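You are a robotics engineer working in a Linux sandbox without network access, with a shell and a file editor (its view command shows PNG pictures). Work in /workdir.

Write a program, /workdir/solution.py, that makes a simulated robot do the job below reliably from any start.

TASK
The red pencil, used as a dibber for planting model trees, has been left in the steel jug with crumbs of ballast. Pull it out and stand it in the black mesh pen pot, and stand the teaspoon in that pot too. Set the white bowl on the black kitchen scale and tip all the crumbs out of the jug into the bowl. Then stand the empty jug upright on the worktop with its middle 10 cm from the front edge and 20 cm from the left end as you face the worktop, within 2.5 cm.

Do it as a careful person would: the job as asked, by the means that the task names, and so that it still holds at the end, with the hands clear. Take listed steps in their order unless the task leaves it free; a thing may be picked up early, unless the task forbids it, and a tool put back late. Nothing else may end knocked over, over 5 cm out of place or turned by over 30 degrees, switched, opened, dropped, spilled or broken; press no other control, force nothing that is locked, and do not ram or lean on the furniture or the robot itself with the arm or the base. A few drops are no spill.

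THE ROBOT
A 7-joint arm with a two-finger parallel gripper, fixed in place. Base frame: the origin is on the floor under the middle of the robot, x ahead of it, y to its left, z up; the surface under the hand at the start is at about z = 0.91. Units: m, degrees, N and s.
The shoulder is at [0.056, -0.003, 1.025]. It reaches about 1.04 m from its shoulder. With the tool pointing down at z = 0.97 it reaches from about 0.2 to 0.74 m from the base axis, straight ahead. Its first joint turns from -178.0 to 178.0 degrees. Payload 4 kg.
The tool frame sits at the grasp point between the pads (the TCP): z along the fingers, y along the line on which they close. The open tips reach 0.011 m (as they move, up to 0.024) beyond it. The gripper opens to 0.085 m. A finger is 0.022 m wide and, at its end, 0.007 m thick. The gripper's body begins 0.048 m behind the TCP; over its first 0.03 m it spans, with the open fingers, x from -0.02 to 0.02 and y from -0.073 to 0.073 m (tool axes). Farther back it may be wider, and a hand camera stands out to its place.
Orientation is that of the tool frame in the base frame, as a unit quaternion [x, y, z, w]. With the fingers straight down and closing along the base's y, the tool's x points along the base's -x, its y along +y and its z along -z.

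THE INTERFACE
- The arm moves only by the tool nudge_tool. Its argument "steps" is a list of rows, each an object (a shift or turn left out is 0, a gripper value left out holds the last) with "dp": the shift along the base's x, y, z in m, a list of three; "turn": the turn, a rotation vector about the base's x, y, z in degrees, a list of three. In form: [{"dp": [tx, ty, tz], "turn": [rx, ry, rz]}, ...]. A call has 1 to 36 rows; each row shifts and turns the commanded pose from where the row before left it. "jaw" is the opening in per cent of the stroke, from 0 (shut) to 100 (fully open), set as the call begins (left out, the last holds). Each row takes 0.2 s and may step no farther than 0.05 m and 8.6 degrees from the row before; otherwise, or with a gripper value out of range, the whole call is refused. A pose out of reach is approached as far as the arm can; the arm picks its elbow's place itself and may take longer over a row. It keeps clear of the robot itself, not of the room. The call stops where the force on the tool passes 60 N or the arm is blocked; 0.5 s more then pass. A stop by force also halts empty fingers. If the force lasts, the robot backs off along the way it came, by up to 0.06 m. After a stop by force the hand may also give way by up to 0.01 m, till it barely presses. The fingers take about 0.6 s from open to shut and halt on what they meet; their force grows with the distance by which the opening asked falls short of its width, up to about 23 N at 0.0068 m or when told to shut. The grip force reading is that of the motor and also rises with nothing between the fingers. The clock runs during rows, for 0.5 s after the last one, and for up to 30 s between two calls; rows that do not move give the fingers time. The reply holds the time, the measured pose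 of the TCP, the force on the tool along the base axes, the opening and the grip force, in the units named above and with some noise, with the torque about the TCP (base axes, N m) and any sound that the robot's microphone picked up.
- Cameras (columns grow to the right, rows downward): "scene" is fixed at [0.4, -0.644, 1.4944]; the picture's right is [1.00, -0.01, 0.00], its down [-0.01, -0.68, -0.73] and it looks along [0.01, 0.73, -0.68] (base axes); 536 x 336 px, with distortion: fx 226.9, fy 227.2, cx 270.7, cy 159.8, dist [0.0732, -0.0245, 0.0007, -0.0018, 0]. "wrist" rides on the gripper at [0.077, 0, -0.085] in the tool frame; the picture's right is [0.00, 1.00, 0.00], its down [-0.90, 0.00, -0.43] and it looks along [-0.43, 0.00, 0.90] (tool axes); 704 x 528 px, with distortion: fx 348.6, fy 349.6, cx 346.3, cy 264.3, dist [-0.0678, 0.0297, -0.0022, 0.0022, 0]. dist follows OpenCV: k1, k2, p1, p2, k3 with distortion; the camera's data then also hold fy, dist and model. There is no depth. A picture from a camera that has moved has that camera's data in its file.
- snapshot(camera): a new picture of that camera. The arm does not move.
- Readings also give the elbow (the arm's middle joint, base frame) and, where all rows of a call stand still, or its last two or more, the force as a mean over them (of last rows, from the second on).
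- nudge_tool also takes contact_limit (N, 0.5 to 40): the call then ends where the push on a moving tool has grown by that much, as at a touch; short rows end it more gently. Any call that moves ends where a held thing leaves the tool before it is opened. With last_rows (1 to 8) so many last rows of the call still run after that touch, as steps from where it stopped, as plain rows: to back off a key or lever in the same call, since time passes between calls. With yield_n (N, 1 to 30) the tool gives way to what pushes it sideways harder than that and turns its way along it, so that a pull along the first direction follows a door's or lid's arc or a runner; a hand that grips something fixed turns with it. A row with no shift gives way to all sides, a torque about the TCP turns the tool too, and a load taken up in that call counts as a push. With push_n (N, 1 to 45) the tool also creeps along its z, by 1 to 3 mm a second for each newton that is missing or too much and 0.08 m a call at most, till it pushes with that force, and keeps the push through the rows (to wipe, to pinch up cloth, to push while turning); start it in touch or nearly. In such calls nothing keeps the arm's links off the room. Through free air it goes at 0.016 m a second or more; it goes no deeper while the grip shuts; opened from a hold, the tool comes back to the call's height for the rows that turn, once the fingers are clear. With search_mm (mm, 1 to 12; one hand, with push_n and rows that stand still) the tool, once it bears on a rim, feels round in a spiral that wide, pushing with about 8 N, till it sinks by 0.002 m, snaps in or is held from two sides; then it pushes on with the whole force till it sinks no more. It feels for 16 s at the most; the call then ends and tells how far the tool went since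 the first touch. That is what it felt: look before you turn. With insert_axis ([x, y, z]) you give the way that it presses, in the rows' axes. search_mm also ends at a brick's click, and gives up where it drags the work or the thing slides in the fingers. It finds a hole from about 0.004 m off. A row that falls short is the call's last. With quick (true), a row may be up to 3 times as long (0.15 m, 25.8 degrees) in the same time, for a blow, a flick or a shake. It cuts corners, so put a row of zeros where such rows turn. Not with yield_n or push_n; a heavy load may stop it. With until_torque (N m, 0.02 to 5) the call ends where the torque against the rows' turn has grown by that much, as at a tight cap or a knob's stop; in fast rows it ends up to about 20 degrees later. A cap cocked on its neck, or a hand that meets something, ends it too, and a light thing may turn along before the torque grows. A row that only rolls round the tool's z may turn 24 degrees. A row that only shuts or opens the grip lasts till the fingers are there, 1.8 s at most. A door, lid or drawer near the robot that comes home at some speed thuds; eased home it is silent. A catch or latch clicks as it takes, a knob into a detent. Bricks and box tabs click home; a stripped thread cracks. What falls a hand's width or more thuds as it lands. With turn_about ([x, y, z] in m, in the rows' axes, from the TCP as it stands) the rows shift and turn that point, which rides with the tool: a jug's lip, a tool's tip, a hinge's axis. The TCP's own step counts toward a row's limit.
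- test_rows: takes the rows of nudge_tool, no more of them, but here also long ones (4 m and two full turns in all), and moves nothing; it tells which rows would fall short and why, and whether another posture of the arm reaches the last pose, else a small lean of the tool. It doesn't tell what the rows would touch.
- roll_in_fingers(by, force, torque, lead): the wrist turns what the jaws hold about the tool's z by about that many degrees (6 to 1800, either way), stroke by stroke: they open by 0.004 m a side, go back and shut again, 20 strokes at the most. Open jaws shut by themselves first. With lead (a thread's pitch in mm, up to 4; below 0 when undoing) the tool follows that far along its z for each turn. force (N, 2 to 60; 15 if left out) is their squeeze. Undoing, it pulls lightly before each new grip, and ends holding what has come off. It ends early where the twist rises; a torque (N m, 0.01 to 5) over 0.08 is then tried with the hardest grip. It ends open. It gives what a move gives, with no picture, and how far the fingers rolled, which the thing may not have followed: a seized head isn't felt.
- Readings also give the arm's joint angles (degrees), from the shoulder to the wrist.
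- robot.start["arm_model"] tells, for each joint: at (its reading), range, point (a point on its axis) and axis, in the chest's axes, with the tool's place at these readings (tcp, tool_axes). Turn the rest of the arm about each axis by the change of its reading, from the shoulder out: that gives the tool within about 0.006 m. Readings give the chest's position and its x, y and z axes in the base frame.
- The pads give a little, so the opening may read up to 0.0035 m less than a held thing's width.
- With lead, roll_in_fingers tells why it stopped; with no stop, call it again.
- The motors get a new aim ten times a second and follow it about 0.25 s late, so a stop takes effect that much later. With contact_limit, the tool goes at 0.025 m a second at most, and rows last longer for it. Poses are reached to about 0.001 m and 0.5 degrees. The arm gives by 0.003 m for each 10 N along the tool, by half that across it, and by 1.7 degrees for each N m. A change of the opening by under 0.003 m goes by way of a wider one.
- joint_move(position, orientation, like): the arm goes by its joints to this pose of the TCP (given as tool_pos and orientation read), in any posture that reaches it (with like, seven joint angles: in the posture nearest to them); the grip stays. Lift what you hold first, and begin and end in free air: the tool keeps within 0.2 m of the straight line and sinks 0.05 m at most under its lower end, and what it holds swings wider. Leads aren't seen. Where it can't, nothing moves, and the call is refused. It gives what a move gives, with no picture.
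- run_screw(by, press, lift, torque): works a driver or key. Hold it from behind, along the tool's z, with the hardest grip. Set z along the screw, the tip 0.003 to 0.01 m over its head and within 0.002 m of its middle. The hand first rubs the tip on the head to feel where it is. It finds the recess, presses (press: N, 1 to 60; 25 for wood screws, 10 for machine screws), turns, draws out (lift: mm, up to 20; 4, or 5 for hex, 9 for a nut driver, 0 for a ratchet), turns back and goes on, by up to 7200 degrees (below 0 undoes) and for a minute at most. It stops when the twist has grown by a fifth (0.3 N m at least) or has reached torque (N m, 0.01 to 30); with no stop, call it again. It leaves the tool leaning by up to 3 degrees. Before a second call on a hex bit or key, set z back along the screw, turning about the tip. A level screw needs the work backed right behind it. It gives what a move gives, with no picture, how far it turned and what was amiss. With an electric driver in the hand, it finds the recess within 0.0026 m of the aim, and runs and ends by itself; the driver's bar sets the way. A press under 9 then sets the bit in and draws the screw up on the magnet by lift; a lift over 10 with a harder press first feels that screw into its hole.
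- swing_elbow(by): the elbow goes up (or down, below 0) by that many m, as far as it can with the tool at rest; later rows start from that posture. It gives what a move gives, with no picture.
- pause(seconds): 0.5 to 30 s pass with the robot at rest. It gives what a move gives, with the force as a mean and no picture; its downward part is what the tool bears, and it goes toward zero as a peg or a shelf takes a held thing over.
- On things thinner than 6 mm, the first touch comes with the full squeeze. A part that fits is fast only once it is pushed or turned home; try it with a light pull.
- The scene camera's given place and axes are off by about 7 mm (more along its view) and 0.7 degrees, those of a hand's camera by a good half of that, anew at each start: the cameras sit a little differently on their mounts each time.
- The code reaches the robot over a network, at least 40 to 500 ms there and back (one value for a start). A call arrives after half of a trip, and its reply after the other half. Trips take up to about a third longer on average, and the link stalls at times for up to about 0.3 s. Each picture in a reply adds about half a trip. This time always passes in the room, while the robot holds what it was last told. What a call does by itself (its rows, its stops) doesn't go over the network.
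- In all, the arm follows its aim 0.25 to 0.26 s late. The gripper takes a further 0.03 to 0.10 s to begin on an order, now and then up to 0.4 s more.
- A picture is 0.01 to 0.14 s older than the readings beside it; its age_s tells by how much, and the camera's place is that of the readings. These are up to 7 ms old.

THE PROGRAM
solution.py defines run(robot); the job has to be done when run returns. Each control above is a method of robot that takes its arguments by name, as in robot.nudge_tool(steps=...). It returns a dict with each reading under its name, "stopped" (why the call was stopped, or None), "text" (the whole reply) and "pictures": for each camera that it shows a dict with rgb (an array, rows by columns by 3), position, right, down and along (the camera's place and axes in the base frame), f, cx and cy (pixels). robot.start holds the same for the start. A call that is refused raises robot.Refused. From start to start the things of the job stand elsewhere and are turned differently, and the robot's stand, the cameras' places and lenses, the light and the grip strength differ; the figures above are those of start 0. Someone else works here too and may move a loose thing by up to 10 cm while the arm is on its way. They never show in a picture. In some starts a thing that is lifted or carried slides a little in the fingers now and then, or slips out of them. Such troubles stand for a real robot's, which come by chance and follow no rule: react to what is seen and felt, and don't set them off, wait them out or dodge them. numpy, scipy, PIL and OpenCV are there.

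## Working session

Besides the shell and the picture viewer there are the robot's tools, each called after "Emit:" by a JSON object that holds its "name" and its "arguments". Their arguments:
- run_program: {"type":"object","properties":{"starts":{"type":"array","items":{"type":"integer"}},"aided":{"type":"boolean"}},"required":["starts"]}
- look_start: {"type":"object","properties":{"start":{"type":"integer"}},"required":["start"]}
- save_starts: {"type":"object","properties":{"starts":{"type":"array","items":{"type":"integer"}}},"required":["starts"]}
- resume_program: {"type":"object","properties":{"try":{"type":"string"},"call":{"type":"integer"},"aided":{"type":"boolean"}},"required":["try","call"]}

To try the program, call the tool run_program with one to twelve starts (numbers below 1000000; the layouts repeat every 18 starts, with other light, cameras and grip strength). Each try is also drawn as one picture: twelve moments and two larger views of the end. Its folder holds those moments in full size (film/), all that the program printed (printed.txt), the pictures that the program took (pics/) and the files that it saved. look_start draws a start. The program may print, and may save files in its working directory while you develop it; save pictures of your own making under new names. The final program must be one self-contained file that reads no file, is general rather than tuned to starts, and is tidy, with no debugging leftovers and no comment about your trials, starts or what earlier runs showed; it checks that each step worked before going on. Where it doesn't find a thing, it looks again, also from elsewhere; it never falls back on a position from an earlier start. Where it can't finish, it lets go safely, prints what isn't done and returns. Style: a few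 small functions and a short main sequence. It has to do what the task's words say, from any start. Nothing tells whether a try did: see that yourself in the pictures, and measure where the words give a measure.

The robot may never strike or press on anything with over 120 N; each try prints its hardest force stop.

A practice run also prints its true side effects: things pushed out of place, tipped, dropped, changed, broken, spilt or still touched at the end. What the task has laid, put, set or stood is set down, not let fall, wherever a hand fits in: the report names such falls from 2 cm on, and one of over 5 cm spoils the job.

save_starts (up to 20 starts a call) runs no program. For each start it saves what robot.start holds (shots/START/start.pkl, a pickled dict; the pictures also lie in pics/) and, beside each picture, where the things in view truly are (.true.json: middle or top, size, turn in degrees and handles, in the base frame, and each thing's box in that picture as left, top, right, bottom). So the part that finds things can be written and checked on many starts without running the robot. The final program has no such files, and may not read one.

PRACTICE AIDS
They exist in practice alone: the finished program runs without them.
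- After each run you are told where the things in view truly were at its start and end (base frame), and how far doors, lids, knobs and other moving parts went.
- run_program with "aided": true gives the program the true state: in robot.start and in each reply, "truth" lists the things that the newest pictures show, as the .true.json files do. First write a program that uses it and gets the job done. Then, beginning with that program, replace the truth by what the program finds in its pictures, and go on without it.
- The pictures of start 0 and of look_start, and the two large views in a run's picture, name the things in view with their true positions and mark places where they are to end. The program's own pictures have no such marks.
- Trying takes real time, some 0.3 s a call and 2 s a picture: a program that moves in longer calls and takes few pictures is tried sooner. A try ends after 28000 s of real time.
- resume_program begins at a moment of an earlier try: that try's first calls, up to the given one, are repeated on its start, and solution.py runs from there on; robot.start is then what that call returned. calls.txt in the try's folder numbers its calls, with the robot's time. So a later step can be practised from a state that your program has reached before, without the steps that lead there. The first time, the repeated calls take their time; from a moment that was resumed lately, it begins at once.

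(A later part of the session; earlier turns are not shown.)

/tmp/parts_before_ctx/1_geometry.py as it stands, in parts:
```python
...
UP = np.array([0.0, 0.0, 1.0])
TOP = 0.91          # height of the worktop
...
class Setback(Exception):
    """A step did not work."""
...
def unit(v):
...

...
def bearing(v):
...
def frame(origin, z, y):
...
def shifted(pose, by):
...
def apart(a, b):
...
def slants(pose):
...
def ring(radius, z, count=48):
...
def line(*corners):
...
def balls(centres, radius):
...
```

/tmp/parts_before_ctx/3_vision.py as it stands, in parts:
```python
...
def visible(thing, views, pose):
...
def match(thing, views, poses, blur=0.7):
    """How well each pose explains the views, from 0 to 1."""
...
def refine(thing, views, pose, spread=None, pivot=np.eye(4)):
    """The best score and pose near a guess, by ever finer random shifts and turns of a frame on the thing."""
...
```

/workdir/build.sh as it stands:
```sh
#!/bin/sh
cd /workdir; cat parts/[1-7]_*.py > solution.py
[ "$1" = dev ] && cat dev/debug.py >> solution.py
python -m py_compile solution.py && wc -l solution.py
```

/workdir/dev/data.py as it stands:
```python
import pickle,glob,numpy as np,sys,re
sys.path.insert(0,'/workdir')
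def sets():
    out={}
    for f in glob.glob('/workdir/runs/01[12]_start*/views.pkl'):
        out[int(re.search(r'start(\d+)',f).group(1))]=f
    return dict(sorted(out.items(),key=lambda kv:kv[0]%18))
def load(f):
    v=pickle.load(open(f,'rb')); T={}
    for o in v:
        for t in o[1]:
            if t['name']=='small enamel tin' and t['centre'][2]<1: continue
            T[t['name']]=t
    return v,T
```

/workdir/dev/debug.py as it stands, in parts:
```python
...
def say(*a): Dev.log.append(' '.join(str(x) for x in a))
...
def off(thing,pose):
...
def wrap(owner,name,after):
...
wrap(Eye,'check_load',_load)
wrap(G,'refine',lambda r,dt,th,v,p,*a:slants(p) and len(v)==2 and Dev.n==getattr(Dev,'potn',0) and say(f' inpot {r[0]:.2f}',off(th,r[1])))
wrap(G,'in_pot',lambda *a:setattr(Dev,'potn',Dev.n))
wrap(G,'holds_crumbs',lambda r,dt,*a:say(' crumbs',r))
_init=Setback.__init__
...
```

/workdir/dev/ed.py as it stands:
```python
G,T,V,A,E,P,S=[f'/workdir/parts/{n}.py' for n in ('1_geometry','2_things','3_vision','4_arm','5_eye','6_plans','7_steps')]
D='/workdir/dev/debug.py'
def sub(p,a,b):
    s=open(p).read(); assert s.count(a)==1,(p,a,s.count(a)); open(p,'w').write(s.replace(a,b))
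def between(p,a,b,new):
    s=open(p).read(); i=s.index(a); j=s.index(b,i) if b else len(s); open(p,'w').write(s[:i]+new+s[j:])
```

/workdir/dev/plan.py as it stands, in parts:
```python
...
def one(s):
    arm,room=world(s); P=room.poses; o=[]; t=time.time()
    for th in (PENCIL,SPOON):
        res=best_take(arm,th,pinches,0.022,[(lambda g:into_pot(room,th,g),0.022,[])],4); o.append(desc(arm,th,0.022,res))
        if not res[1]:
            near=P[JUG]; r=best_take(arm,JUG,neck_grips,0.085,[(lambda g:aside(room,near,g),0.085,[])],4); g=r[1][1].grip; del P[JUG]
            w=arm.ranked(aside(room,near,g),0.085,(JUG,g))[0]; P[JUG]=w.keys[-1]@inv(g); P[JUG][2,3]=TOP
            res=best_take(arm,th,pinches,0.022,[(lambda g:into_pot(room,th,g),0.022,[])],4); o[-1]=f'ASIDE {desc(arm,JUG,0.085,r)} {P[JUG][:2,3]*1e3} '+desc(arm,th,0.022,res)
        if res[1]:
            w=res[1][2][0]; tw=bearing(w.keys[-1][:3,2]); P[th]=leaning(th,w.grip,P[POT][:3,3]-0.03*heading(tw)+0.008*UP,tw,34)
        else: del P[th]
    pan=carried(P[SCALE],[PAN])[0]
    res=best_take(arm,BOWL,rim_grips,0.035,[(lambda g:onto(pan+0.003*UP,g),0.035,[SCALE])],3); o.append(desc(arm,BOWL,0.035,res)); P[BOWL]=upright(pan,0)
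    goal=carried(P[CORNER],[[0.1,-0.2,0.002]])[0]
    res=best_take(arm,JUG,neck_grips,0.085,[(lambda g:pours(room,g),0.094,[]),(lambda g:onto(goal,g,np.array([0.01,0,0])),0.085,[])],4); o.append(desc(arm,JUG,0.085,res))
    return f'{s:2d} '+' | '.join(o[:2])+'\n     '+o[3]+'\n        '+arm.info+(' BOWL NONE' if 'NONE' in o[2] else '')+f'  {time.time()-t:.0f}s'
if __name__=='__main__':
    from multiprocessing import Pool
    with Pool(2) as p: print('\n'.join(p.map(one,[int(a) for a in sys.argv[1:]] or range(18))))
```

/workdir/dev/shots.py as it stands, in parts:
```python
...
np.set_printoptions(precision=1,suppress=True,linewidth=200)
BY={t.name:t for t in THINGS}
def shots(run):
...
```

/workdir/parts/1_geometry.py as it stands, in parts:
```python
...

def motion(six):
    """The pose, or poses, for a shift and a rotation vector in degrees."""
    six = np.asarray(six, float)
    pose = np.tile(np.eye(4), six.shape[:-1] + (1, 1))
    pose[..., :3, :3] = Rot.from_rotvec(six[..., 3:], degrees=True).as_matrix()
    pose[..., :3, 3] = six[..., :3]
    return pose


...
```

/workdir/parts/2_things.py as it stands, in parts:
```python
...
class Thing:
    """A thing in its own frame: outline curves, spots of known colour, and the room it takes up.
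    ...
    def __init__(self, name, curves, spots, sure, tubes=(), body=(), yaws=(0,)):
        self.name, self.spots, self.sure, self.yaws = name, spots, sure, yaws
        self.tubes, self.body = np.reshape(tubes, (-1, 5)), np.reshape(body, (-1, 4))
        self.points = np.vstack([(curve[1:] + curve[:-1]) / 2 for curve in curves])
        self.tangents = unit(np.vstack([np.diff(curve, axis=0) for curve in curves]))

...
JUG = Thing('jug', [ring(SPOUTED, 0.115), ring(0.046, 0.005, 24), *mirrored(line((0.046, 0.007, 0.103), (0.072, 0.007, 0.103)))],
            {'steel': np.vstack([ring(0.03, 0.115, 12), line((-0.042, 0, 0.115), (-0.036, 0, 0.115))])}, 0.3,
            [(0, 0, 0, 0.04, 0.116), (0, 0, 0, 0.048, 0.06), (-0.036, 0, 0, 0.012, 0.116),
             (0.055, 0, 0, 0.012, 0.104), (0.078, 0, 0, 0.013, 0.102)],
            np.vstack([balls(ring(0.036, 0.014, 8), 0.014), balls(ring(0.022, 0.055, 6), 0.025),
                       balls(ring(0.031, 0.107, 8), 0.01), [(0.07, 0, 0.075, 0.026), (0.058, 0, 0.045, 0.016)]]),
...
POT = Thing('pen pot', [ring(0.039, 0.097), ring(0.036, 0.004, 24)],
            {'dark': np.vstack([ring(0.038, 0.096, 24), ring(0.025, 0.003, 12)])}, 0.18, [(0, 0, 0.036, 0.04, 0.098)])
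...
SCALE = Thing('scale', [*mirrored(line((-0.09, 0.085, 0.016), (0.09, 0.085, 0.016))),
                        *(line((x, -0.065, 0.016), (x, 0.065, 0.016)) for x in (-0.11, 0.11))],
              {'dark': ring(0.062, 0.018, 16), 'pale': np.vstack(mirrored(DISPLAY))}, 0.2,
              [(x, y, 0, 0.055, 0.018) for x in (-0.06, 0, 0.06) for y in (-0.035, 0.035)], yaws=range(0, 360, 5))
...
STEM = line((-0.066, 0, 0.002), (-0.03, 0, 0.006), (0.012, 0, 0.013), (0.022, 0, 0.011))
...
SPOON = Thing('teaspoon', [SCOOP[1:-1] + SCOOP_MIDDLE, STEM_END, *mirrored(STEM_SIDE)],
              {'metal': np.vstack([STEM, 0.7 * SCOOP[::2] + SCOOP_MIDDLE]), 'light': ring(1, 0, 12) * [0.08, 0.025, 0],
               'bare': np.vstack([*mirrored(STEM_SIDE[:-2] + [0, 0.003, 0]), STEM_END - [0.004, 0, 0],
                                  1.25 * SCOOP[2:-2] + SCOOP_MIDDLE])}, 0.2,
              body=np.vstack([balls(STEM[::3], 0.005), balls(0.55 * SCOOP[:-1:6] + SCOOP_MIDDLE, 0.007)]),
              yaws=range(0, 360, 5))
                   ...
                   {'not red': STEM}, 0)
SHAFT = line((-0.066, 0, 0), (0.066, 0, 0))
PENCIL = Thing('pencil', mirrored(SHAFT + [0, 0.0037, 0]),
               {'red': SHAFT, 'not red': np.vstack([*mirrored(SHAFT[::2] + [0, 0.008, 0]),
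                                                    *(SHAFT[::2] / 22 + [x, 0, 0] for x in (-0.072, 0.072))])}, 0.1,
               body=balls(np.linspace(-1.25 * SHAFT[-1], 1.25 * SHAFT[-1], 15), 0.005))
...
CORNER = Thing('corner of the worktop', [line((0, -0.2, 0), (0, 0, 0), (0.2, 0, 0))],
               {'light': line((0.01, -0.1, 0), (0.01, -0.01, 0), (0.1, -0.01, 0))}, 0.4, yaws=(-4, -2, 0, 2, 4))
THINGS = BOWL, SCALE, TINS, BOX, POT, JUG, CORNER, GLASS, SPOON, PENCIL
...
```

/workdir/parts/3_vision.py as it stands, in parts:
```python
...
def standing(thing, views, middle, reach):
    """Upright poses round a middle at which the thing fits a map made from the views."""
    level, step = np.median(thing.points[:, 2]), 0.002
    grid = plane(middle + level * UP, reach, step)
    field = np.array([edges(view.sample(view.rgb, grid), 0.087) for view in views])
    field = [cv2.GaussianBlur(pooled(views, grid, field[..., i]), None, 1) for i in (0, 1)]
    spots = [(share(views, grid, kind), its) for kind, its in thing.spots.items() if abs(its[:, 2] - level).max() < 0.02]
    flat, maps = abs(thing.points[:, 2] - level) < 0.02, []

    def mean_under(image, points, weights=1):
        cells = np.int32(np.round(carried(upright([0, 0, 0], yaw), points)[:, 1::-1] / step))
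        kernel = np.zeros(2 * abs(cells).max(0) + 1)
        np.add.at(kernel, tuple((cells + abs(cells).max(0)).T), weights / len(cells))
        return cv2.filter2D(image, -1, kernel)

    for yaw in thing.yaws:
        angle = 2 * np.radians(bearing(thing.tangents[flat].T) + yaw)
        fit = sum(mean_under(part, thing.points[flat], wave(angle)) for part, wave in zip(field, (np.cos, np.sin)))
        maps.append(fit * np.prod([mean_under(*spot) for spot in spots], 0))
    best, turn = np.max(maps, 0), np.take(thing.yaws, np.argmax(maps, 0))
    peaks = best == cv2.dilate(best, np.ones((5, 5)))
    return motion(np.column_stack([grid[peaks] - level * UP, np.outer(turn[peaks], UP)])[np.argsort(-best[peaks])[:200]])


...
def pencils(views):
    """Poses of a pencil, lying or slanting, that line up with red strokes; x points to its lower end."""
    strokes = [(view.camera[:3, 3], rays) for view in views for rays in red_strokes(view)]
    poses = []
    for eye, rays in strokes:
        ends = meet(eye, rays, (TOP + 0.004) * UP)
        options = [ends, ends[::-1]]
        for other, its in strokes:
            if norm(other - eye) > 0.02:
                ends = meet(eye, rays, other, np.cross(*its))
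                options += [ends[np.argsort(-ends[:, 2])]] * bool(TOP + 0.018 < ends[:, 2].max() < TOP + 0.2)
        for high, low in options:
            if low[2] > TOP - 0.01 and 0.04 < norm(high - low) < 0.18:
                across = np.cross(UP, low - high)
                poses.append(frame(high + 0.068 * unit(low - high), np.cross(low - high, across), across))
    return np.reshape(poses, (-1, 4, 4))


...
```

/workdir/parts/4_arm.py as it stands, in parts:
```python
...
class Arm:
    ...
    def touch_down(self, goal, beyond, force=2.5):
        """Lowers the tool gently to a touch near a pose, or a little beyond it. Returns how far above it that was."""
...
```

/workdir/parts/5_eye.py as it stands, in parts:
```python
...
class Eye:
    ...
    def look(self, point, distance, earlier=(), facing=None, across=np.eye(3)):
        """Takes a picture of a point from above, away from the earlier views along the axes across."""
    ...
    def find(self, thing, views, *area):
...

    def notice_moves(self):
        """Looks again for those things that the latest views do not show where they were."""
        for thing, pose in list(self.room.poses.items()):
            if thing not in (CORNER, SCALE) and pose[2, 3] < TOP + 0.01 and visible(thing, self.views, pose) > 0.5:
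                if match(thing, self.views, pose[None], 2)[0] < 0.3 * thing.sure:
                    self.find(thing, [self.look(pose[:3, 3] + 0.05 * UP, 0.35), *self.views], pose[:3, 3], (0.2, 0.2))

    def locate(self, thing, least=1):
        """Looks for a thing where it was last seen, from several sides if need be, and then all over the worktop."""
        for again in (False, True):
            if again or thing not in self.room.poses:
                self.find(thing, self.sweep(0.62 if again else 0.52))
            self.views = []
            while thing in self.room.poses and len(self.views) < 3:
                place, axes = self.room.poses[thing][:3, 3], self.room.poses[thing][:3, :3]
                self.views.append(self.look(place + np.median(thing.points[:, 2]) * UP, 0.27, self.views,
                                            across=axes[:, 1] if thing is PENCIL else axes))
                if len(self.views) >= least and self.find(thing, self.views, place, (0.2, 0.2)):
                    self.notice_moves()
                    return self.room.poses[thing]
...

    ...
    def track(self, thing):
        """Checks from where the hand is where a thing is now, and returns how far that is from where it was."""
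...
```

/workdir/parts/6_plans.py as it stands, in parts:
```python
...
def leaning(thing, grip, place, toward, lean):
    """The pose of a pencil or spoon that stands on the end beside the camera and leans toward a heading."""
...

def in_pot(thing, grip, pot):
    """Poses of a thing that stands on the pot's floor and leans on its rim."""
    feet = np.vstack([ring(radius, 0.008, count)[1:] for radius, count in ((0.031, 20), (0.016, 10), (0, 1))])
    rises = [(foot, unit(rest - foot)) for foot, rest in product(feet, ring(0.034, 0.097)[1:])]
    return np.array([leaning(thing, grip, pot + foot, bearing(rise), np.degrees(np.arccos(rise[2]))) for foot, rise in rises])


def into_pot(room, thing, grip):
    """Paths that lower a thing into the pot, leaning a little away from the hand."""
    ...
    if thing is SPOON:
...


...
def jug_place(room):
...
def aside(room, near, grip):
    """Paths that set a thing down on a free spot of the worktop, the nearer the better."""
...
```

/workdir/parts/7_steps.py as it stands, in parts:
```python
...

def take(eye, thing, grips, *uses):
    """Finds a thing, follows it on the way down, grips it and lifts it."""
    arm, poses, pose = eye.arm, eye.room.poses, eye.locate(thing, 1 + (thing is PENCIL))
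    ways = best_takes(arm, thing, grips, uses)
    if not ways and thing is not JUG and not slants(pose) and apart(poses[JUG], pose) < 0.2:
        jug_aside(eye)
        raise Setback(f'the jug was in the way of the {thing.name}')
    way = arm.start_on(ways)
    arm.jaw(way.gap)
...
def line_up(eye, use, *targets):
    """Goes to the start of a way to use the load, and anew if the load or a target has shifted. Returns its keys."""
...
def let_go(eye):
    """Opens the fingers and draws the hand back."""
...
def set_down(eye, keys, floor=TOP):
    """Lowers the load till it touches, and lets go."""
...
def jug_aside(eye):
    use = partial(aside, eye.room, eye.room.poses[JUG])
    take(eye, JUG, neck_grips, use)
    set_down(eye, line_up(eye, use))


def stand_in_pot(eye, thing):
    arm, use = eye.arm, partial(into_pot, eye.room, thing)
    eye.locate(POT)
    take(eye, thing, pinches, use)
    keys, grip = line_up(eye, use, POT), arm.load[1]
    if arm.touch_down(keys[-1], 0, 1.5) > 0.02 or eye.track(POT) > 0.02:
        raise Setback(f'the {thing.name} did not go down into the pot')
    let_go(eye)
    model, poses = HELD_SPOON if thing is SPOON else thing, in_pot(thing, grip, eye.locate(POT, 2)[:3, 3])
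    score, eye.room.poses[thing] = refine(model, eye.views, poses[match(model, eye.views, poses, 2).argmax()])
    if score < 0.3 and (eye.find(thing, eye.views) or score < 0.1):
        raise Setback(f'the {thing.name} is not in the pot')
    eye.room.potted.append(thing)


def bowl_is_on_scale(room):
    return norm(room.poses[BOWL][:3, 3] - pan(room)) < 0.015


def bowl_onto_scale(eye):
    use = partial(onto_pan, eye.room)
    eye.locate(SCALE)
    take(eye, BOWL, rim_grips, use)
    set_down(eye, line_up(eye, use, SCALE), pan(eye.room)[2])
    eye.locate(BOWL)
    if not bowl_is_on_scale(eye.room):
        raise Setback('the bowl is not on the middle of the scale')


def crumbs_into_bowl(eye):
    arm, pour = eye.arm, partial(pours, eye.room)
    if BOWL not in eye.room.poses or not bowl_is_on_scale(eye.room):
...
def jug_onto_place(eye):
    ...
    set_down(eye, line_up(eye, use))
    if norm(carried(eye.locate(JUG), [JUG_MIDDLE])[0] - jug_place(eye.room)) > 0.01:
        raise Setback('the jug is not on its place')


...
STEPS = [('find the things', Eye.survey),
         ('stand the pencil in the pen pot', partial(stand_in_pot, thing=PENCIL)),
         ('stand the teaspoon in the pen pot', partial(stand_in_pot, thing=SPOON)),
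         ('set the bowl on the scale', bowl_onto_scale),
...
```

```bash
cd /workdir/dev && python - <<'EOF'
from ed import *
sub(T,"SHAFT = line(","SPOON_TOP = Thing('top of a teaspoon that leans on a rim', [STEM], {}, 1, body=balls(ring(0.033, 0, 8), 0.02))\nSHAFT = line(")
between(S,"def stand_in_pot","def bowl_is_on_scale",'''def stand_in_pot(eye, thing):
    """Lowers a thing to the pot's floor and lets go. Returns the grip that it had, and the pot's pose after."""
    use = partial(into_pot, eye.room, thing)
    eye.locate(POT)
    take(eye, thing, pinches, use)
    keys, grip = line_up(eye, use, POT), eye.arm.load[1]
    if eye.arm.touch_down(keys[-1], 0, 1.5) > 0.02 or eye.track(POT) > 0.02:
        raise Setback(f'the {thing.name} did not go down into the pot')
    let_go(eye)
    return grip, eye.locate(POT, 2)


def pencil_into_pot(eye):
    poses = in_pot(PENCIL, *stand_in_pot(eye, PENCIL))
    score, eye.room.poses[PENCIL] = refine(PENCIL, eye.views, poses[match(PENCIL, eye.views, poses, 2).argmax()])
    if score < 0.2:
        raise Setback('the pencil is not in the pot')
    eye.room.potted.append(PENCIL)


def spoon_into_pot(eye):
    """The shiny spoon is hard to make out against the mesh, so it is checked not to have come down beside the pot."""
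    _, pot = stand_in_pot(eye, SPOON)
    if eye.shows(SPOON, eye.views):
        raise Setback('the teaspoon is not in the pot')
    del eye.room.poses[SPOON]
    eye.room.poses[SPOON_TOP] = shifted(pot, 0.12 * UP)
    eye.room.potted.append(SPOON_TOP)


''')
sub(S,"partial(stand_in_pot, thing=PENCIL)","pencil_into_pot")
sub(S,"partial(stand_in_pot, thing=SPOON)","spoon_into_pot")
sub(S,"jug_place(eye.room)) > 0.01:","jug_place(eye.room)) > 0.008:")
between(P,"def in_pot","def into_pot",'''def in_pot(thing, grip, pot):
    """Poses of a thing that stands on the pot's floor and leans on its rim."""
    feet = np.vstack([ring(radius, 0.008, count)[1:] for radius, count in ((0.031, 20), (0.016, 10), (0, 1))])
    rises = [(foot + pot[:3, 3], unit(rest - foot)) for foot, rest in product(feet, ring(0.034, 0.097)[1:])]
    return np.array([leaning(thing, grip, foot, bearing(rise), np.degrees(np.arccos(rise[2]))) for foot, rise in rises])


''')
between(E,"    def notice_moves","    def locate",'''    def shows(self, thing, views):
        """Whether some views show a thing, and a closer look bears them out."""
        if not self.find(thing, views):
            return False
        place = self.room.poses[thing][:3, 3]
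        return self.find(thing, [self.look(place, 0.27)], place, (0.05, 0.05))

    def notice_moves(self):
        """Looks again for those things that the latest views do not show where they were."""
        for thing, pose in list(self.room.poses.items()):
            if thing not in (CORNER, SCALE) and pose[2, 3] < TOP + 0.01 and visible(thing, self.views, pose) > 0.5:
                if match(thing, self.views, pose[None], 2)[0] < 0.3 * thing.sure:
                    self.find(thing, [self.look(pose[:3, 3] + 0.05 * UP, 0.35), *self.views], pose[:3, 3], (0.2, 0.2))

''')
s=open('plan.py').read()
s=s.replace("        else: del P[th]\n","        else: del P[th]\n        if th is SPOON: P.pop(SPOON,0); P[SPOON_TOP]=shifted(P[POT],0.12*UP)\n")
s=s.replace("return f'{s:2d} '+' | '.join(o[:2])+'\\n     '+o[3]+'\\n        '+arm.info+","return f'{s:2d} '+o[2]+' | '+o[3]+")
open('plan.py','w').write(s)
s=open('shots.py').read().replace("for t in THINGS}","for t in (*THINGS,SPOON_TOP)}"); open('shots.py','w').write(s)
EOF
time OMP_NUM_THREADS=1 python plan.py; for r in ../runs/036*; do grep -c "^ go" $r/log.txt; done; grep -B1 "^ search [a-z ]* n[2-4]" ../runs/036_start37/log.txt | cut -c1-120
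```

```text
 0 bow n6 c2.9 f46 x-11 g-80/22 t-80/22 r8 > n11 c2.3 -40/22 | jug n6 c4.1 f69 x18 g36/74 t-4/74 r8 > n13 c2.2 -44/95 turn-78 n10 c0.6 -24/74  22s
 1 bow n6 c3.0 f46 x-58 g-20/22 t-20/22 r8 > n12 c2.4 40/22 | jug n6 c5.3 f27 x19 g27/66 t-13/66 r8 > n13 c2.9 24/101 turn78 n4 c1.4 -33/66  26s
 2 bow n6 c3.0 f46 x-61 g-0/22 t-0/22 r8 > n13 c2.4 60/22 | jug n1 c8.8 f3 x17 g27/58 t-13/58 r8 > n4 c4.3 77/101 turn-66 n7 c1.3 7/58  19s
 3 bow n6 c3.0 f46 x-58 g20/22 t20/22 r8 > n13 c2.4 60/22 | jug n6 c5.8 f6 x-17 g145/66 t105/66 r8 > n9 c2.9 66/101 turn-78 n7 c1.2 145/66  30s
 4 bow n6 c2.9 f46 x-58 g20/22 t20/22 r8 > n11 c2.4 40/22 | jug n6 c4.6 f41 x19 g27/66 t-13/66 r8 > n13 c2.9 39/101 turn78 n8 c0.8 127/66  22s
 5 bow n6 c2.9 f46 x-61 g-0/22 t-0/22 r8 > n12 c2.4 40/22 | jug n6 c4.6 f49 x19 g27/66 t-13/66 r8 > n13 c3.0 24/101 turn78 n6 c0.7 107/66  22s
 6 bow n6 c3.0 f46 x-58 g20/22 t20/22 r8 > n13 c2.4 60/22 | jug n6 c4.6 f40 x-17 g145/66 t105/66 r8 > n9 c2.9 66/101 turn-78 n7 c0.9 125/66  24s
 7 bow n6 c2.9 f46 x-58 g20/22 t20/22 r8 > n11 c2.4 60/22 | jug n6 c4.7 f36 x19 g27/66 t-13/66 r8 > n13 c2.9 39/101 turn78 n8 c0.8 127/66  21s
 8 bow n6 c2.9 f46 x-58 g20/22 t20/22 r8 > n11 c2.3 40/22 | jug n6 c5.9 f26 x-17 g-145/66 t75/66 r3 > n23 c3.5 66/101 turn-78 n7 c1.1 115/66  23s
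 9 bow n6 c3.0 f46 x-11 g-80/22 t-80/22 r8 > n12 c2.4 -60/22 | jug n6 c4.6 f32 x-17 g145/66 t105/66 r8 > n9 c2.9 66/101 turn-78 n8 c0.8 125/66  17s
10 bow n6 c2.9 f46 x-47 g40/22 t40/22 r8 > n11 c2.4 60/22 | jug n6 c4.8 f59 x-17 g145/66 t105/66 r8 > n11 c3.0 66/101 turn-78 n9 c0.9 125/66  17s
11 bow n6 c2.9 f46 x-11 g-80/22 t-80/22 r8 > n12 c2.4 -60/22 | jug n6 c4.9 f37 x19 g27/66 t-13/66 r8 > n12 c3.0 24/101 turn78 n6 c1.0 127/66  18s
12 bow n6 c3.0 f46 x-61 g-0/22 t-0/22 r8 > n12 c2.4 60/22 | jug n6 c4.4 f68 x-17 g145/66 t105/66 r8 > n13 c2.9 66/101 turn-78 n10 c0.7 105/66  19s
13 bow n6 c3.4 f30 x-61 g-0/22 t-0/22 r8 > n8 c2.4 40/22 | jug n5 c4.8 f21 x19 g27/66 t-13/66 r8 > n10 c2.9 39/101 turn78 n8 c0.9 127/66  29s
14 bow n6 c2.9 f46 x-11 g-80/22 t-80/22 r8 > n10 c2.4 -40/22 | jug n6 c4.8 f16 x17 g36/66 t-4/66 r8 > n11 c3.0 -24/101 turn-78 n8 c0.6 -24/66  24s
15 bow n6 c3.0 f46 x-61 g-0/22 t-0/22 r8 > n12 c2.4 40/22 | jug n6 c4.3 f61 x19 g27/66 t-13/66 r8 > n10 c2.7 -66/101 turn78 n9 c0.8 -33/66  22s
16 bow n6 c3.0 f46 x-58 g20/22 t20/22 r8 > n13 c2.4 60/22 | jug n6 c5.2 f26 x19 g27/66 t-13/66 r8 > n8 c3.0 39/101 turn78 n6 c1.3 -33/66  24s
17 bow n6 c3.0 f46 x-58 g20/22 t20/22 r8 > n13 c2.4 60/22 | jug n6 c4.6 f45 x-17 g145/66 t105/66 r8 > n10 c2.8 51/101 turn-78 n9 c1.0 105/66  25s
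34
30
37
33
31
32
 go #31 t79 n9 c-0.2 [565 306 1058] -9/36 [45 24 -0.7 85 36 55 -12]
 search pencil n2 0.18 [663 294 914] err[-4.4 -4.6 0.0] yaw -130/-131 slope 0 tilt 0/112 z[0.909, 0.919]
--
 go #83 t161 n13 c-0.5 [412 168 1169] -9/24 [37 -2.5 -1.8 91 18 76 48]
 search pen pot n2 0.30 [475 160 910] err[-0.2 -0.6 0.0] yaw 0/-86 slope 0 tilt 0/0 z[0.91, 1.008]
--
 go #126 t241 n12 c-0.6 [381 184 1153] -12/35 [50 -6.3 -4.8 103 33 72 -12]
 search pen pot n2 0.28 [475 163 910] err[0.1 1.7 0.0] yaw 0/-86 slope 0 tilt 0/0 z[0.91, 1.008]
 go #130 t250 n7 c-1.2 [471 -450 1206] -44/16 [-48 35 0.4 29 -1.2 100 3.1]
 search bowl n3 0.20 [511 -483 910] err[0.7 0.1 0.0] yaw 0/-87 slope 0 tilt 0/0 z[0.91, 0.978]
 go #134 t259 n6 c-0.9 [612 168 1185] 7/30 [20 15 -0.8 71 8.0 64 -23]
 search jug n3 0.40 [721 190 910] err[0.4 -0.1 0.0] yaw -40/-40 slope 0 tilt 0/0 z[0.91, 1.026]
 go #138 t269 n7 c-0.8 [600 -476 1186] -42/31 [-41 39 1.5 32 -0.7 78 -3.6]
 search glass n3 0.19 [694 -547 910] 
 inpot 0.28 err[-5.3 -24 -14] yaw 142/-114 slope 50 tilt 51/83 z[0.913, 1.053]
 search teaspoon n2 0.12 [986 -47 910] err[496 -234 -66] yaw -86/-114 slope 0 tilt 0/83 z[0.913, 1.053]
real	3m26.609s
user	6m27.765s
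sys	0m0.347s
```

```bash
cd /workdir/dev && python - <<'EOF'
from ed import *
sub(T,"body=balls(ring(0.033, 0, 8), 0.02))","body=balls(ring(0.027, 0, 8), 0.017))")
sub(G,"def motion(six):",'''def rod(middle, along):
    """The pose of a long thing, with its x along a direction and its y level."""
    across = np.cross(UP, along)
    return frame(middle, np.cross(along, across), across)


def motion(six):''')
sub(V,'''                across = np.cross(UP, low - high)
                poses.append(frame(high + 0.068 * unit(low - high), np.cross(low - high, across), across))
    return np.reshape(poses, (-1, 4, 4))
''','''                poses.append(rod(high + 0.068 * unit(low - high), low - high))
    return np.reshape(poses, (-1, 4, 4))


def pencil_in(pot, views):
    """The best score and pose of a pencil that stands on the pot's floor and leans on its rim."""
    feet = np.vstack([ring(radius, 0.008, count)[1:] for radius, count in ((0.031, 20), (0.016, 10), (0, 1))])
    poses = pot @ np.array([rod(foot + 0.083 * unit(rest - foot), foot - rest)
                            for foot, rest in product(feet, ring(0.034, 0.097)[1:])])
    return refine(PENCIL, views, poses[match(PENCIL, views, poses, 2).argmax()])
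''')
between(P,"def in_pot","def into_pot","")
between(S,"def stand_in_pot","def bowl_is_on_scale",'''def stand_in_pot(eye, thing):
    """Lowers a thing to the pot's floor and lets go, unless that is done. Returns the pot's pose after a look."""
    if thing not in eye.room.potted:
        use = partial(into_pot, eye.room, thing)
        eye.locate(POT)
        take(eye, thing, pinches, use)
        keys = line_up(eye, use, POT)
        if eye.arm.touch_down(keys[-1], 0, 1.5) > 0.02 or eye.track(POT) > 0.02:
            raise Setback(f'the {thing.name} did not go down into the pot')
        eye.room.potted.append(thing)
        let_go(eye)
    return eye.locate(POT, 2)


def pencil_into_pot(eye):
    pot = stand_in_pot(eye, PENCIL)
    score, eye.room.poses[PENCIL] = pencil_in(pot, eye.views)
    if score < 0.2:
        eye.room.potted.remove(PENCIL)
        raise Setback('the pencil is not in the pot')


def spoon_into_pot(eye):
    """The shiny spoon is hard to make out against the mesh, so the check is that it does not lie beside the pot."""
    room, pot = eye.room, stand_in_pot(eye, SPOON)
    room.potted.remove(SPOON)
    if eye.find(SPOON, eye.views, pot[:3, 3], (0.2, 0.2)) and eye.look_again(SPOON, 0.05):
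        raise Setback('the teaspoon is not in the pot')
    del room.poses[SPOON]
    room.poses[SPOON_TOP] = shifted(pot, 0.12 * UP)
    room.potted.append(SPOON_TOP)


''')
between(E,"    def shows","    def locate",'''    def look_again(self, thing, reach):
        """Whether a new picture shows a thing near where it was last seen."""
        place = self.room.poses[thing][:3, 3]
        return self.find(thing, [self.look(place + thing.level * UP, 0.3)], place, (reach, reach))

    def notice_moves(self):
        """Looks again for those things near by that the latest views do not show where they were."""
        for thing, pose in list(self.room.poses.items()):
            near = pose[2, 3] < TOP + 0.01 and apart(pose, self.views[0].camera) < 0.35
            if near and thing not in (CORNER, SCALE) and visible(thing, self.views, pose) > 0.5:
                if match(thing, self.views, pose[None], 2)[0] < 0.3 * thing.sure:
                    self.look_again(thing, 0.2)

''')
sub(E,"self.look(place + np.median(thing.points[:, 2]) * UP, 0.27, self.views,","self.look(place + thing.level * UP, 0.27, self.views,")
sub(T,"        self.tangents = unit(","        self.level = np.median(self.points[:, 2])\n        self.tangents = unit(")
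sub(V,"level, step = np.median(thing.points[:, 2]), 0.002","level, step = thing.level, 0.002")
s=open(D).read(); i=s.index("wrap(G,'refine'"); j=s.index("wrap(G,'holds_crumbs'")
s=s[:i]+"wrap(G,'pencil_in',lambda r,dt,*a:say(f' inpot {r[0]:.2f}',off(PENCIL,r[1])))\n"+s[j:]; open(D,'w').write(s)
EOF
time OMP_NUM_THREADS=1 python plan.py 2 3 14 16; cd ..; ./build.sh dev
```

```text
 2 bow n6 c3.0 f46 x-61 g-0/22 t-0/22 r8 > n13 c2.4 60/22 | jug n3 c7.3 f10 x17 g27/58 t-13/58 r8 > n4 c4.3 77/101 turn-66 n7 c1.3 7/58  18s
 3 bow n6 c3.0 f46 x-58 g20/22 t20/22 r8 > n13 c2.4 60/22 | jug n6 c5.7 f6 x-17 g145/66 t105/66 r8 > n9 c2.9 66/101 turn-78 n8 c1.1 145/66  18s
14 bow n6 c2.9 f46 x-11 g-80/22 t-80/22 r8 > n10 c2.4 -40/22 | jug n6 c4.7 f24 x17 g36/66 t-4/66 r8 > n11 c3.0 -24/101 turn-78 n9 c0.6 -24/66  20s
16 bow n6 c3.0 f46 x-58 g20/22 t20/22 r8 > n13 c2.4 60/22 | jug n6 c5.2 f34 x19 g27/66 t-13/66 r8 > n8 c3.0 39/101 turn78 n7 c1.3 -33/66  18s
1151 solution.py
real	0m38.375s
user	1m13.948s
sys	0m0.180s
```

```bash
cd /workdir/dev && python - <<'EOF'
from ed import *
sub(S,'''def take(eye, thing, grips, *uses):
    """Finds a thing, follows it on the way down, grips it and lifts it."""''','''def take(eye, thing, grips, *uses, make_room=True):
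    """Finds a thing, follows it on the way down, grips it and lifts it. If it is hemmed in, the jug is set aside."""''')
sub(S,"if not ways and thing is not JUG and not slants(pose) and apart(poses[JUG], pose) < 0.2:","if not ways and make_room and not slants(pose) and apart(poses[JUG], pose) < 0.2:")
sub(S,"raise Setback(f'the jug was in the way of the {thing.name}')","raise Setback(f'the {thing.name} was hemmed in')")
sub(S,'''    take(eye, JUG, neck_grips, use)
    set_down(eye, line_up(eye, use))


def stand''','''    take(eye, JUG, neck_grips, use, make_room=False)
    set_down(eye, line_up(eye, use))


def stand''')
EOF
cd ..; ./build.sh dev
```

```text
1151 solution.py
```

Emit:
{"name": "run_program", "arguments": {"starts": [49,50,52,53,42,46,38,39], "aided": true}}

```text
start 49: the program ran to its end; ended at 596 s after 306 calls; force stops 0; side effects: none; picture: runs/037_start49/film.png
truly, at the start (base frame, m): pencil middle [0.667, 0.348, 0.914], turned -131.0 degrees; pen pot middle [0.493, 0.155, 0.959], turned 179.0 degrees; teaspoon middle [0.433, -0.513, 0.917], turned -120.0 degrees; mixing bowl middle [0.769, -0.291, 0.944], turned -99.0 degrees; kitchen scale pan top [0.616, 0.0, 0.928], turned -90.0 degrees; ballast jug middle [0.709, 0.191, 0.968], turned -40.0 degrees; hobby cupboard worktop top [0.688, -0.55, 0.91], turned -90.0 degrees; small enamel tin middle [0.62, 0.398, 1.018], turned 180.0 degrees; small enamel tin middle [0.62, 0.398, 0.946], turned 180.0 degrees
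truly, at the end (base frame, m): pencil middle [0.508, 0.148, 0.986], turned -34.0 degrees; pen pot middle [0.493, 0.155, 0.959], turned 179.0 degrees; teaspoon middle [0.509, 0.181, 0.983], turned -107.0 degrees; mixing bowl middle [0.617, 0.0, 0.962], turned -78.0 degrees; kitchen scale pan top [0.616, 0.0, 0.928], turned -90.0 degrees; ballast jug middle [0.474, 0.361, 0.968], turned 102.0 degrees; hobby cupboard worktop top [0.688, -0.55, 0.91], turned -90.0 degrees; small enamel tin middle [0.62, 0.398, 1.018], turned 180.0 degrees; small enamel tin middle [0.62, 0.398, 0.946], turned 180.0 degrees; kitchen scale middle [0.598, 0.0, 0.919], turned -90.0 degrees
truly, parts that move: kitchen scale tare button slides from 0 (shut) to 2 (open) mm: -0 at the start, -0 to -0 on the way, -0 at the end; second left hobby cupboard drawer slides from 0 (shut) to 475 (open) mm: 0 at the start, 0 to 0 on the way, 0 at the end; third left hobby cupboard drawer slides from 0 (shut) to 475 (open) mm: 0 at the start, 0 to 0 on the way, 0 at the end
Setback: the pencil is no longer where it was.
Setback: the pencil slipped out of the fingers.
Setback: the pencil was hemmed in.
All done.
calls 306 real 912s cpu 149s

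start 50: the program ran to its end; ended at 585 s after 253 calls; force stops 0; side effects: none; picture: runs/037_start50/film.png
truly, at the start (base frame, m): pencil middle [0.667, 0.348, 0.914], turned -131.0 degrees; pen pot middle [0.523, 0.191, 0.959], turned 176.0 degrees; teaspoon middle [0.439, -0.527, 0.917], turned 63.0 degrees; mixing bowl middle [0.545, -0.264, 0.944], turned 169.0 degrees; kitchen scale pan top [0.616, 0.0, 0.928], turned -90.0 degrees; ballast jug middle [0.751, 0.24, 0.968], turned -40.0 degrees; small enamel tin middle [0.62, 0.398, 1.018], turned 180.0 degrees; small enamel tin middle [0.62, 0.398, 0.946], turned 180.0 degrees
truly, at the end (base frame, m): pencil middle [0.537, 0.182, 0.985], turned -33.0 degrees; pen pot middle [0.523, 0.191, 0.959], turned 176.0 degrees; teaspoon middle [0.535, 0.194, 0.975], turned 81.0 degrees; mixing bowl middle [0.619, 0.001, 0.962], turned -170.0 degrees; kitchen scale pan top [0.616, 0.0, 0.928], turned -90.0 degrees; ballast jug middle [0.484, 0.339, 0.968], turned -60.0 degrees; small enamel tin middle [0.62, 0.398, 1.018], turned 180.0 degrees; small enamel tin middle [0.62, 0.398, 0.946], turned 180.0 degrees
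truly, parts that move: kitchen scale tare button slides from 0 (shut) to 2 (open) mm: -0 at the start, -0 to -0 on the way, -0 at the end
Setback: the teaspoon was not found.
All done.
calls 253 real 1003s cpu 187s

start 52: the program ran to its end; ended at 504 s after 235 calls; force stops 0; side effects: none; picture: runs/037_start52/film.png
truly, at the start (base frame, m): pencil middle [0.617, 0.348, 0.914], turned -131.0 degrees; pen pot middle [0.409, 0.192, 0.959], turned 94.0 degrees; teaspoon middle [0.438, -0.44, 0.917], turned -113.0 degrees; mixing bowl middle [0.646, -0.274, 0.944], turned -80.0 degrees; kitchen scale pan top [0.566, 0.0, 0.928], turned -90.0 degrees; ballast jug middle [0.675, 0.202, 0.968], turned -40.0 degrees; hobby cupboard worktop top [0.638, -0.55, 0.91], turned -90.0 degrees; kitchen scale tare button middle [0.462, -0.055, 0.929], slid to -0.0 (shut 0.0, open 0.002); kitchen scale middle [0.548, 0.0, 0.919], turned -90.0 degrees
truly, at the end (base frame, m): pencil middle [0.405, 0.208, 0.986], turned 89.0 degrees; pen pot middle [0.409, 0.192, 0.959], turned 94.0 degrees; teaspoon middle [0.433, 0.191, 0.981], turned -131.0 degrees; mixing bowl middle [0.569, 0.0, 0.962], turned -99.0 degrees; ballast jug middle [0.429, 0.34, 0.968], turned -79.0 degrees; hobby cupboard worktop top [0.638, -0.55, 0.91], turned -90.0 degrees; small enamel tin middle [0.57, 0.398, 1.018], turned 180.0 degrees; small enamel tin middle [0.57, 0.398, 0.946], turned 180.0 degrees
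truly, parts that move: kitchen scale tare button slides from 0 (shut) to 2 (open) mm: -0 at the start, -0 to -0 on the way, -0 at the end; second left hobby cupboard drawer slides from 0 (shut) to 475 (open) mm: 0 at the start, 0 to 0 on the way, 0 at the end; left hobby cupboard cupboard door turns from 0 (shut) to 94 (open) degrees: 0 at the start, 0 to 0 on the way, 0 at the end
Setback: the pencil is no longer where it was.
All done.
calls 235 real 816s cpu 119s

start 53: the program ran to its end; ended at 521 s after 258 calls; force stops 0; side effects: none; picture: runs/037_start53/film.png
truly, at the start (base frame, m): pencil middle [0.571, 0.243, 1.032], turned -109.0 degrees; pen pot middle [0.391, 0.104, 0.959], turned -126.0 degrees; teaspoon middle [0.462, -0.498, 0.917], turned 55.0 degrees; mixing bowl middle [0.501, -0.256, 0.944], turned 74.0 degrees; kitchen scale pan top [0.566, -0.05, 0.928], turned -90.0 degrees; ballast jug middle [0.574, 0.191, 0.968], turned -40.0 degrees; hobby cupboard worktop top [0.638, -0.6, 0.91], turned -90.0 degrees; kitchen scale tare button middle [0.462, -0.105, 0.929], slid to -0.0 (shut 0.0, open 0.002); kitchen scale middle [0.548, -0.05, 0.919], turned -90.0 degrees
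truly, at the end (base frame, m): pencil middle [0.391, 0.12, 0.985], turned -98.0 degrees; pen pot middle [0.391, 0.104, 0.959], turned -126.0 degrees; teaspoon middle [0.39, 0.106, 0.973], turned 127.0 degrees; mixing bowl middle [0.568, -0.051, 0.962], turned 94.0 degrees; kitchen scale pan top [0.566, -0.05, 0.928], turned -90.0 degrees; ballast jug middle [0.435, 0.29, 0.968], turned -56.0 degrees; hobby cupboard worktop top [0.638, -0.6, 0.91], turned -90.0 degrees; small enamel tin middle [0.57, 0.348, 1.018], turned 180.0 degrees; small enamel tin middle [0.57, 0.348, 0.946], turned 180.0 degrees; kitchen scale middle [0.548, -0.05, 0.919], turned -90.0 degrees
truly, parts that move: kitchen scale tare button slides from 0 (shut) to 2 (open) mm: -0 at the start, -0 to -0 on the way, -0 at the end
Setback: the arm finds no way there.
Setback: the jug slipped out of the fingers.
All done.
calls 258 real 867s cpu 148s

start 42: the program ran to its end; ended at 422 s after 203 calls; force stops 0; side effects: none; picture: runs/037_start42/film.png
truly, at the start (base frame, m): pencil middle [0.575, 0.29, 1.033], turned -95.0 degrees; pen pot middle [0.401, 0.174, 0.959], turned 57.0 degrees; teaspoon middle [0.389, -0.523, 0.917], turned -154.0 degrees; mixing bowl middle [0.665, -0.227, 0.944], turned 90.0 degrees; kitchen scale pan top [0.566, 0.0, 0.928], turned -90.0 degrees; ballast jug middle [0.594, 0.23, 0.968], turned -40.0 degrees; hobby cupboard worktop top [0.638, -0.55, 0.91], turned -90.0 degrees; kitchen scale tare button middle [0.462, -0.055, 0.929], slid to -0.0 (shut 0.0, open 0.002); kitchen scale middle [0.548, 0.0, 0.919], turned -90.0 degrees
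truly, at the end (base frame, m): pencil middle [0.401, 0.189, 0.985], turned -96.0 degrees; pen pot middle [0.401, 0.174, 0.959], turned 57.0 degrees; teaspoon middle [0.413, 0.152, 0.986], turned -64.0 degrees; mixing bowl middle [0.567, 0.002, 0.962], turned 110.0 degrees; kitchen scale pan top [0.566, 0.0, 0.928], turned -90.0 degrees; ballast jug middle [0.438, 0.346, 0.968], turned -21.0 degrees; hobby cupboard worktop top [0.638, -0.55, 0.91], turned -90.0 degrees; small enamel tin middle [0.57, 0.398, 1.018], turned 180.0 degrees; small enamel tin middle [0.57, 0.398, 0.946], turned 180.0 degrees; kitchen scale middle [0.548, 0.0, 0.919], turned -90.0 degrees
truly, parts that move: kitchen scale tare button slides from 0 (shut) to 2 (open) mm: -0 at the start, -0 to -0 on the way, -0 at the end; second left hobby cupboard drawer slides from 0 (shut) to 475 (open) mm: 0 at the start, 0 to 0 on the way, 0 at the end
All done.
calls 203 real 730s cpu 111s

start 46: the program ran to its end; ended at 521 s after 239 calls; force stops 0; side effects: none; picture: runs/037_start46/film.png
truly, at the start (base frame, m): pencil middle [0.634, 0.271, 0.986], turned -79.0 degrees; pen pot middle [0.444, 0.172, 0.959], turned 35.0 degrees; teaspoon middle [0.409, -0.248, 0.917], turned -100.0 degrees; mixing bowl middle [0.565, -0.197, 0.944], turned -158.0 degrees; kitchen scale pan top [0.616, 0.0, 0.928], turned -90.0 degrees; ballast jug middle [0.653, 0.253, 0.968], turned -40.0 degrees; hobby cupboard worktop top [0.688, -0.55, 0.91], turned -90.0 degrees; kitchen scale tare button middle [0.512, -0.055, 0.929], slid to -0.0 (shut 0.0, open 0.002); kitchen scale middle [0.598, 0.0, 0.919], turned -90.0 degrees
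truly, at the end (base frame, m): pencil middle [0.442, 0.187, 0.985], turned -90.0 degrees; pen pot middle [0.444, 0.172, 0.959], turned 35.0 degrees; teaspoon middle [0.452, 0.147, 0.981], turned 57.0 degrees; mixing bowl middle [0.616, 0.001, 0.962], turned -159.0 degrees; kitchen scale pan top [0.616, 0.0, 0.928], turned -90.0 degrees; ballast jug middle [0.486, 0.343, 0.968], turned -41.0 degrees; small enamel tin middle [0.62, 0.398, 1.018], turned 180.0 degrees; small enamel tin middle [0.62, 0.398, 0.946], turned 180.0 degrees; kitchen scale middle [0.598, 0.0, 0.919], turned -90.0 degrees
truly, parts that move: kitchen scale tare button slides from 0 (shut) to 2 (open) mm: -0 at the start, -0 to -0 on the way, -0 at the end; top left hobby cupboard drawer slides from 0 (shut) to 475 (open) mm: 0 at the start, 0 to 0 on the way, 0 at the end; second left hobby cupboard drawer slides from 0 (shut) to 475 (open) mm: 0 at the start, 0 to 0 on the way, 0 at the end
Setback: the jug is not on its place.
All done.
calls 239 real 816s cpu 115s

start 38: the program ran to its end; ended at 492 s after 211 calls; force stops 0; side effects: none; picture: runs/037_start38/film.png
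truly, at the start (base frame, m): pencil middle [0.617, 0.348, 0.914], turned -131.0 degrees; pen pot middle [0.498, 0.204, 0.959], turned 88.0 degrees; teaspoon middle [0.354, -0.473, 0.917], turned -103.0 degrees; mixing bowl middle [0.658, -0.359, 0.944], turned 89.0 degrees; kitchen scale pan top [0.566, 0.0, 0.928], turned -90.0 degrees; ballast jug middle [0.701, 0.196, 0.968], turned -40.0 degrees; hobby cupboard worktop top [0.638, -0.55, 0.91], turned -90.0 degrees; kitchen scale tare button middle [0.462, -0.055, 0.929], slid to -0.0 (shut 0.0, open 0.002); kitchen scale middle [0.548, 0.0, 0.919], turned -90.0 degrees
truly, at the end (base frame, m): pencil middle [0.512, 0.196, 0.985], turned -30.0 degrees; pen pot middle [0.498, 0.204, 0.959], turned 88.0 degrees; teaspoon middle [0.504, 0.233, 0.983], turned -99.0 degrees; mixing bowl middle [0.569, 0.0, 0.962], turned 168.0 degrees; ballast jug middle [0.436, 0.34, 0.968], turned -60.0 degrees; small enamel tin middle [0.57, 0.398, 1.018], turned 180.0 degrees; small enamel tin middle [0.57, 0.398, 0.946], turned 180.0 degrees; kitchen scale middle [0.548, 0.0, 0.919], turned -90.0 degrees; kitchen scale tare button middle [0.462, -0.055, 0.929], slid to -0.0 (shut 0.0, open 0.002)
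truly, parts that move: kitchen scale tare button slides from 0 (shut) to 2 (open) mm: -0 at the start, -0 to -0 on the way, -0 at the end; second left hobby cupboard drawer slides from 0 (shut) to 475 (open) mm: 0 at the start, 0 to 0 on the way, 0 at the end; left hobby cupboard cupboard door turns from 0 (shut) to 94 (open) degrees: 0 at the start, 0 to 0 on the way, 0 at the end
All done.
calls 211 real 735s cpu 111s

start 39: the program ran to its end; ended at 590 s after 273 calls; force stops 0; side effects: none; picture: runs/037_start39/film.png
truly, at the start (base frame, m): pencil middle [0.617, 0.348, 0.914], turned -131.0 degrees; pen pot middle [0.383, 0.2, 0.959], turned -93.0 degrees; teaspoon middle [0.519, -0.482, 0.917], turned -156.0 degrees; mixing bowl middle [0.63, -0.258, 0.944], turned 108.0 degrees; kitchen scale pan top [0.566, 0.0, 0.928], turned -90.0 degrees; ballast jug middle [0.61, 0.18, 0.968], turned -40.0 degrees; hobby cupboard worktop top [0.638, -0.55, 0.91], turned -90.0 degrees; kitchen scale tare button middle [0.462, -0.055, 0.929], slid to -0.0 (shut 0.0, open 0.002); kitchen scale middle [0.548, 0.0, 0.919], turned -90.0 degrees
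truly, at the end (base frame, m): pencil middle [0.375, 0.214, 0.986], turned 114.0 degrees; pen pot middle [0.387, 0.201, 0.959], turned -92.0 degrees; teaspoon middle [0.397, 0.21, 0.975], turned 116.0 degrees; mixing bowl middle [0.572, 0.004, 0.962], turned 110.0 degrees; kitchen scale pan top [0.566, 0.0, 0.928], turned -90.0 degrees; ballast jug middle [0.43, 0.357, 0.968], turned 93.0 degrees; small enamel tin middle [0.57, 0.398, 1.018], turned 180.0 degrees; small enamel tin middle [0.57, 0.398, 0.946], turned 180.0 degrees; kitchen scale middle [0.548, 0.0, 0.919], turned -90.0 degrees
truly, parts that move: kitchen scale tare button slides from 0 (shut) to 2 (open) mm: -0 at the start, -0 to -0 on the way, -0 at the end; top left hobby cupboard drawer slides from 0 (shut) to 475 (open) mm: 0 at the start, 0 to 0 on the way, 0 at the end; second left hobby cupboard drawer slides from 0 (shut) to 475 (open) mm: 0 at the start, 0 to 0 on the way, 0 at the end
Setback: the teaspoon slipped out of the fingers.
Setback: the jug slipped out of the fingers.
All done.
calls 273 real 950s cpu 166s
```

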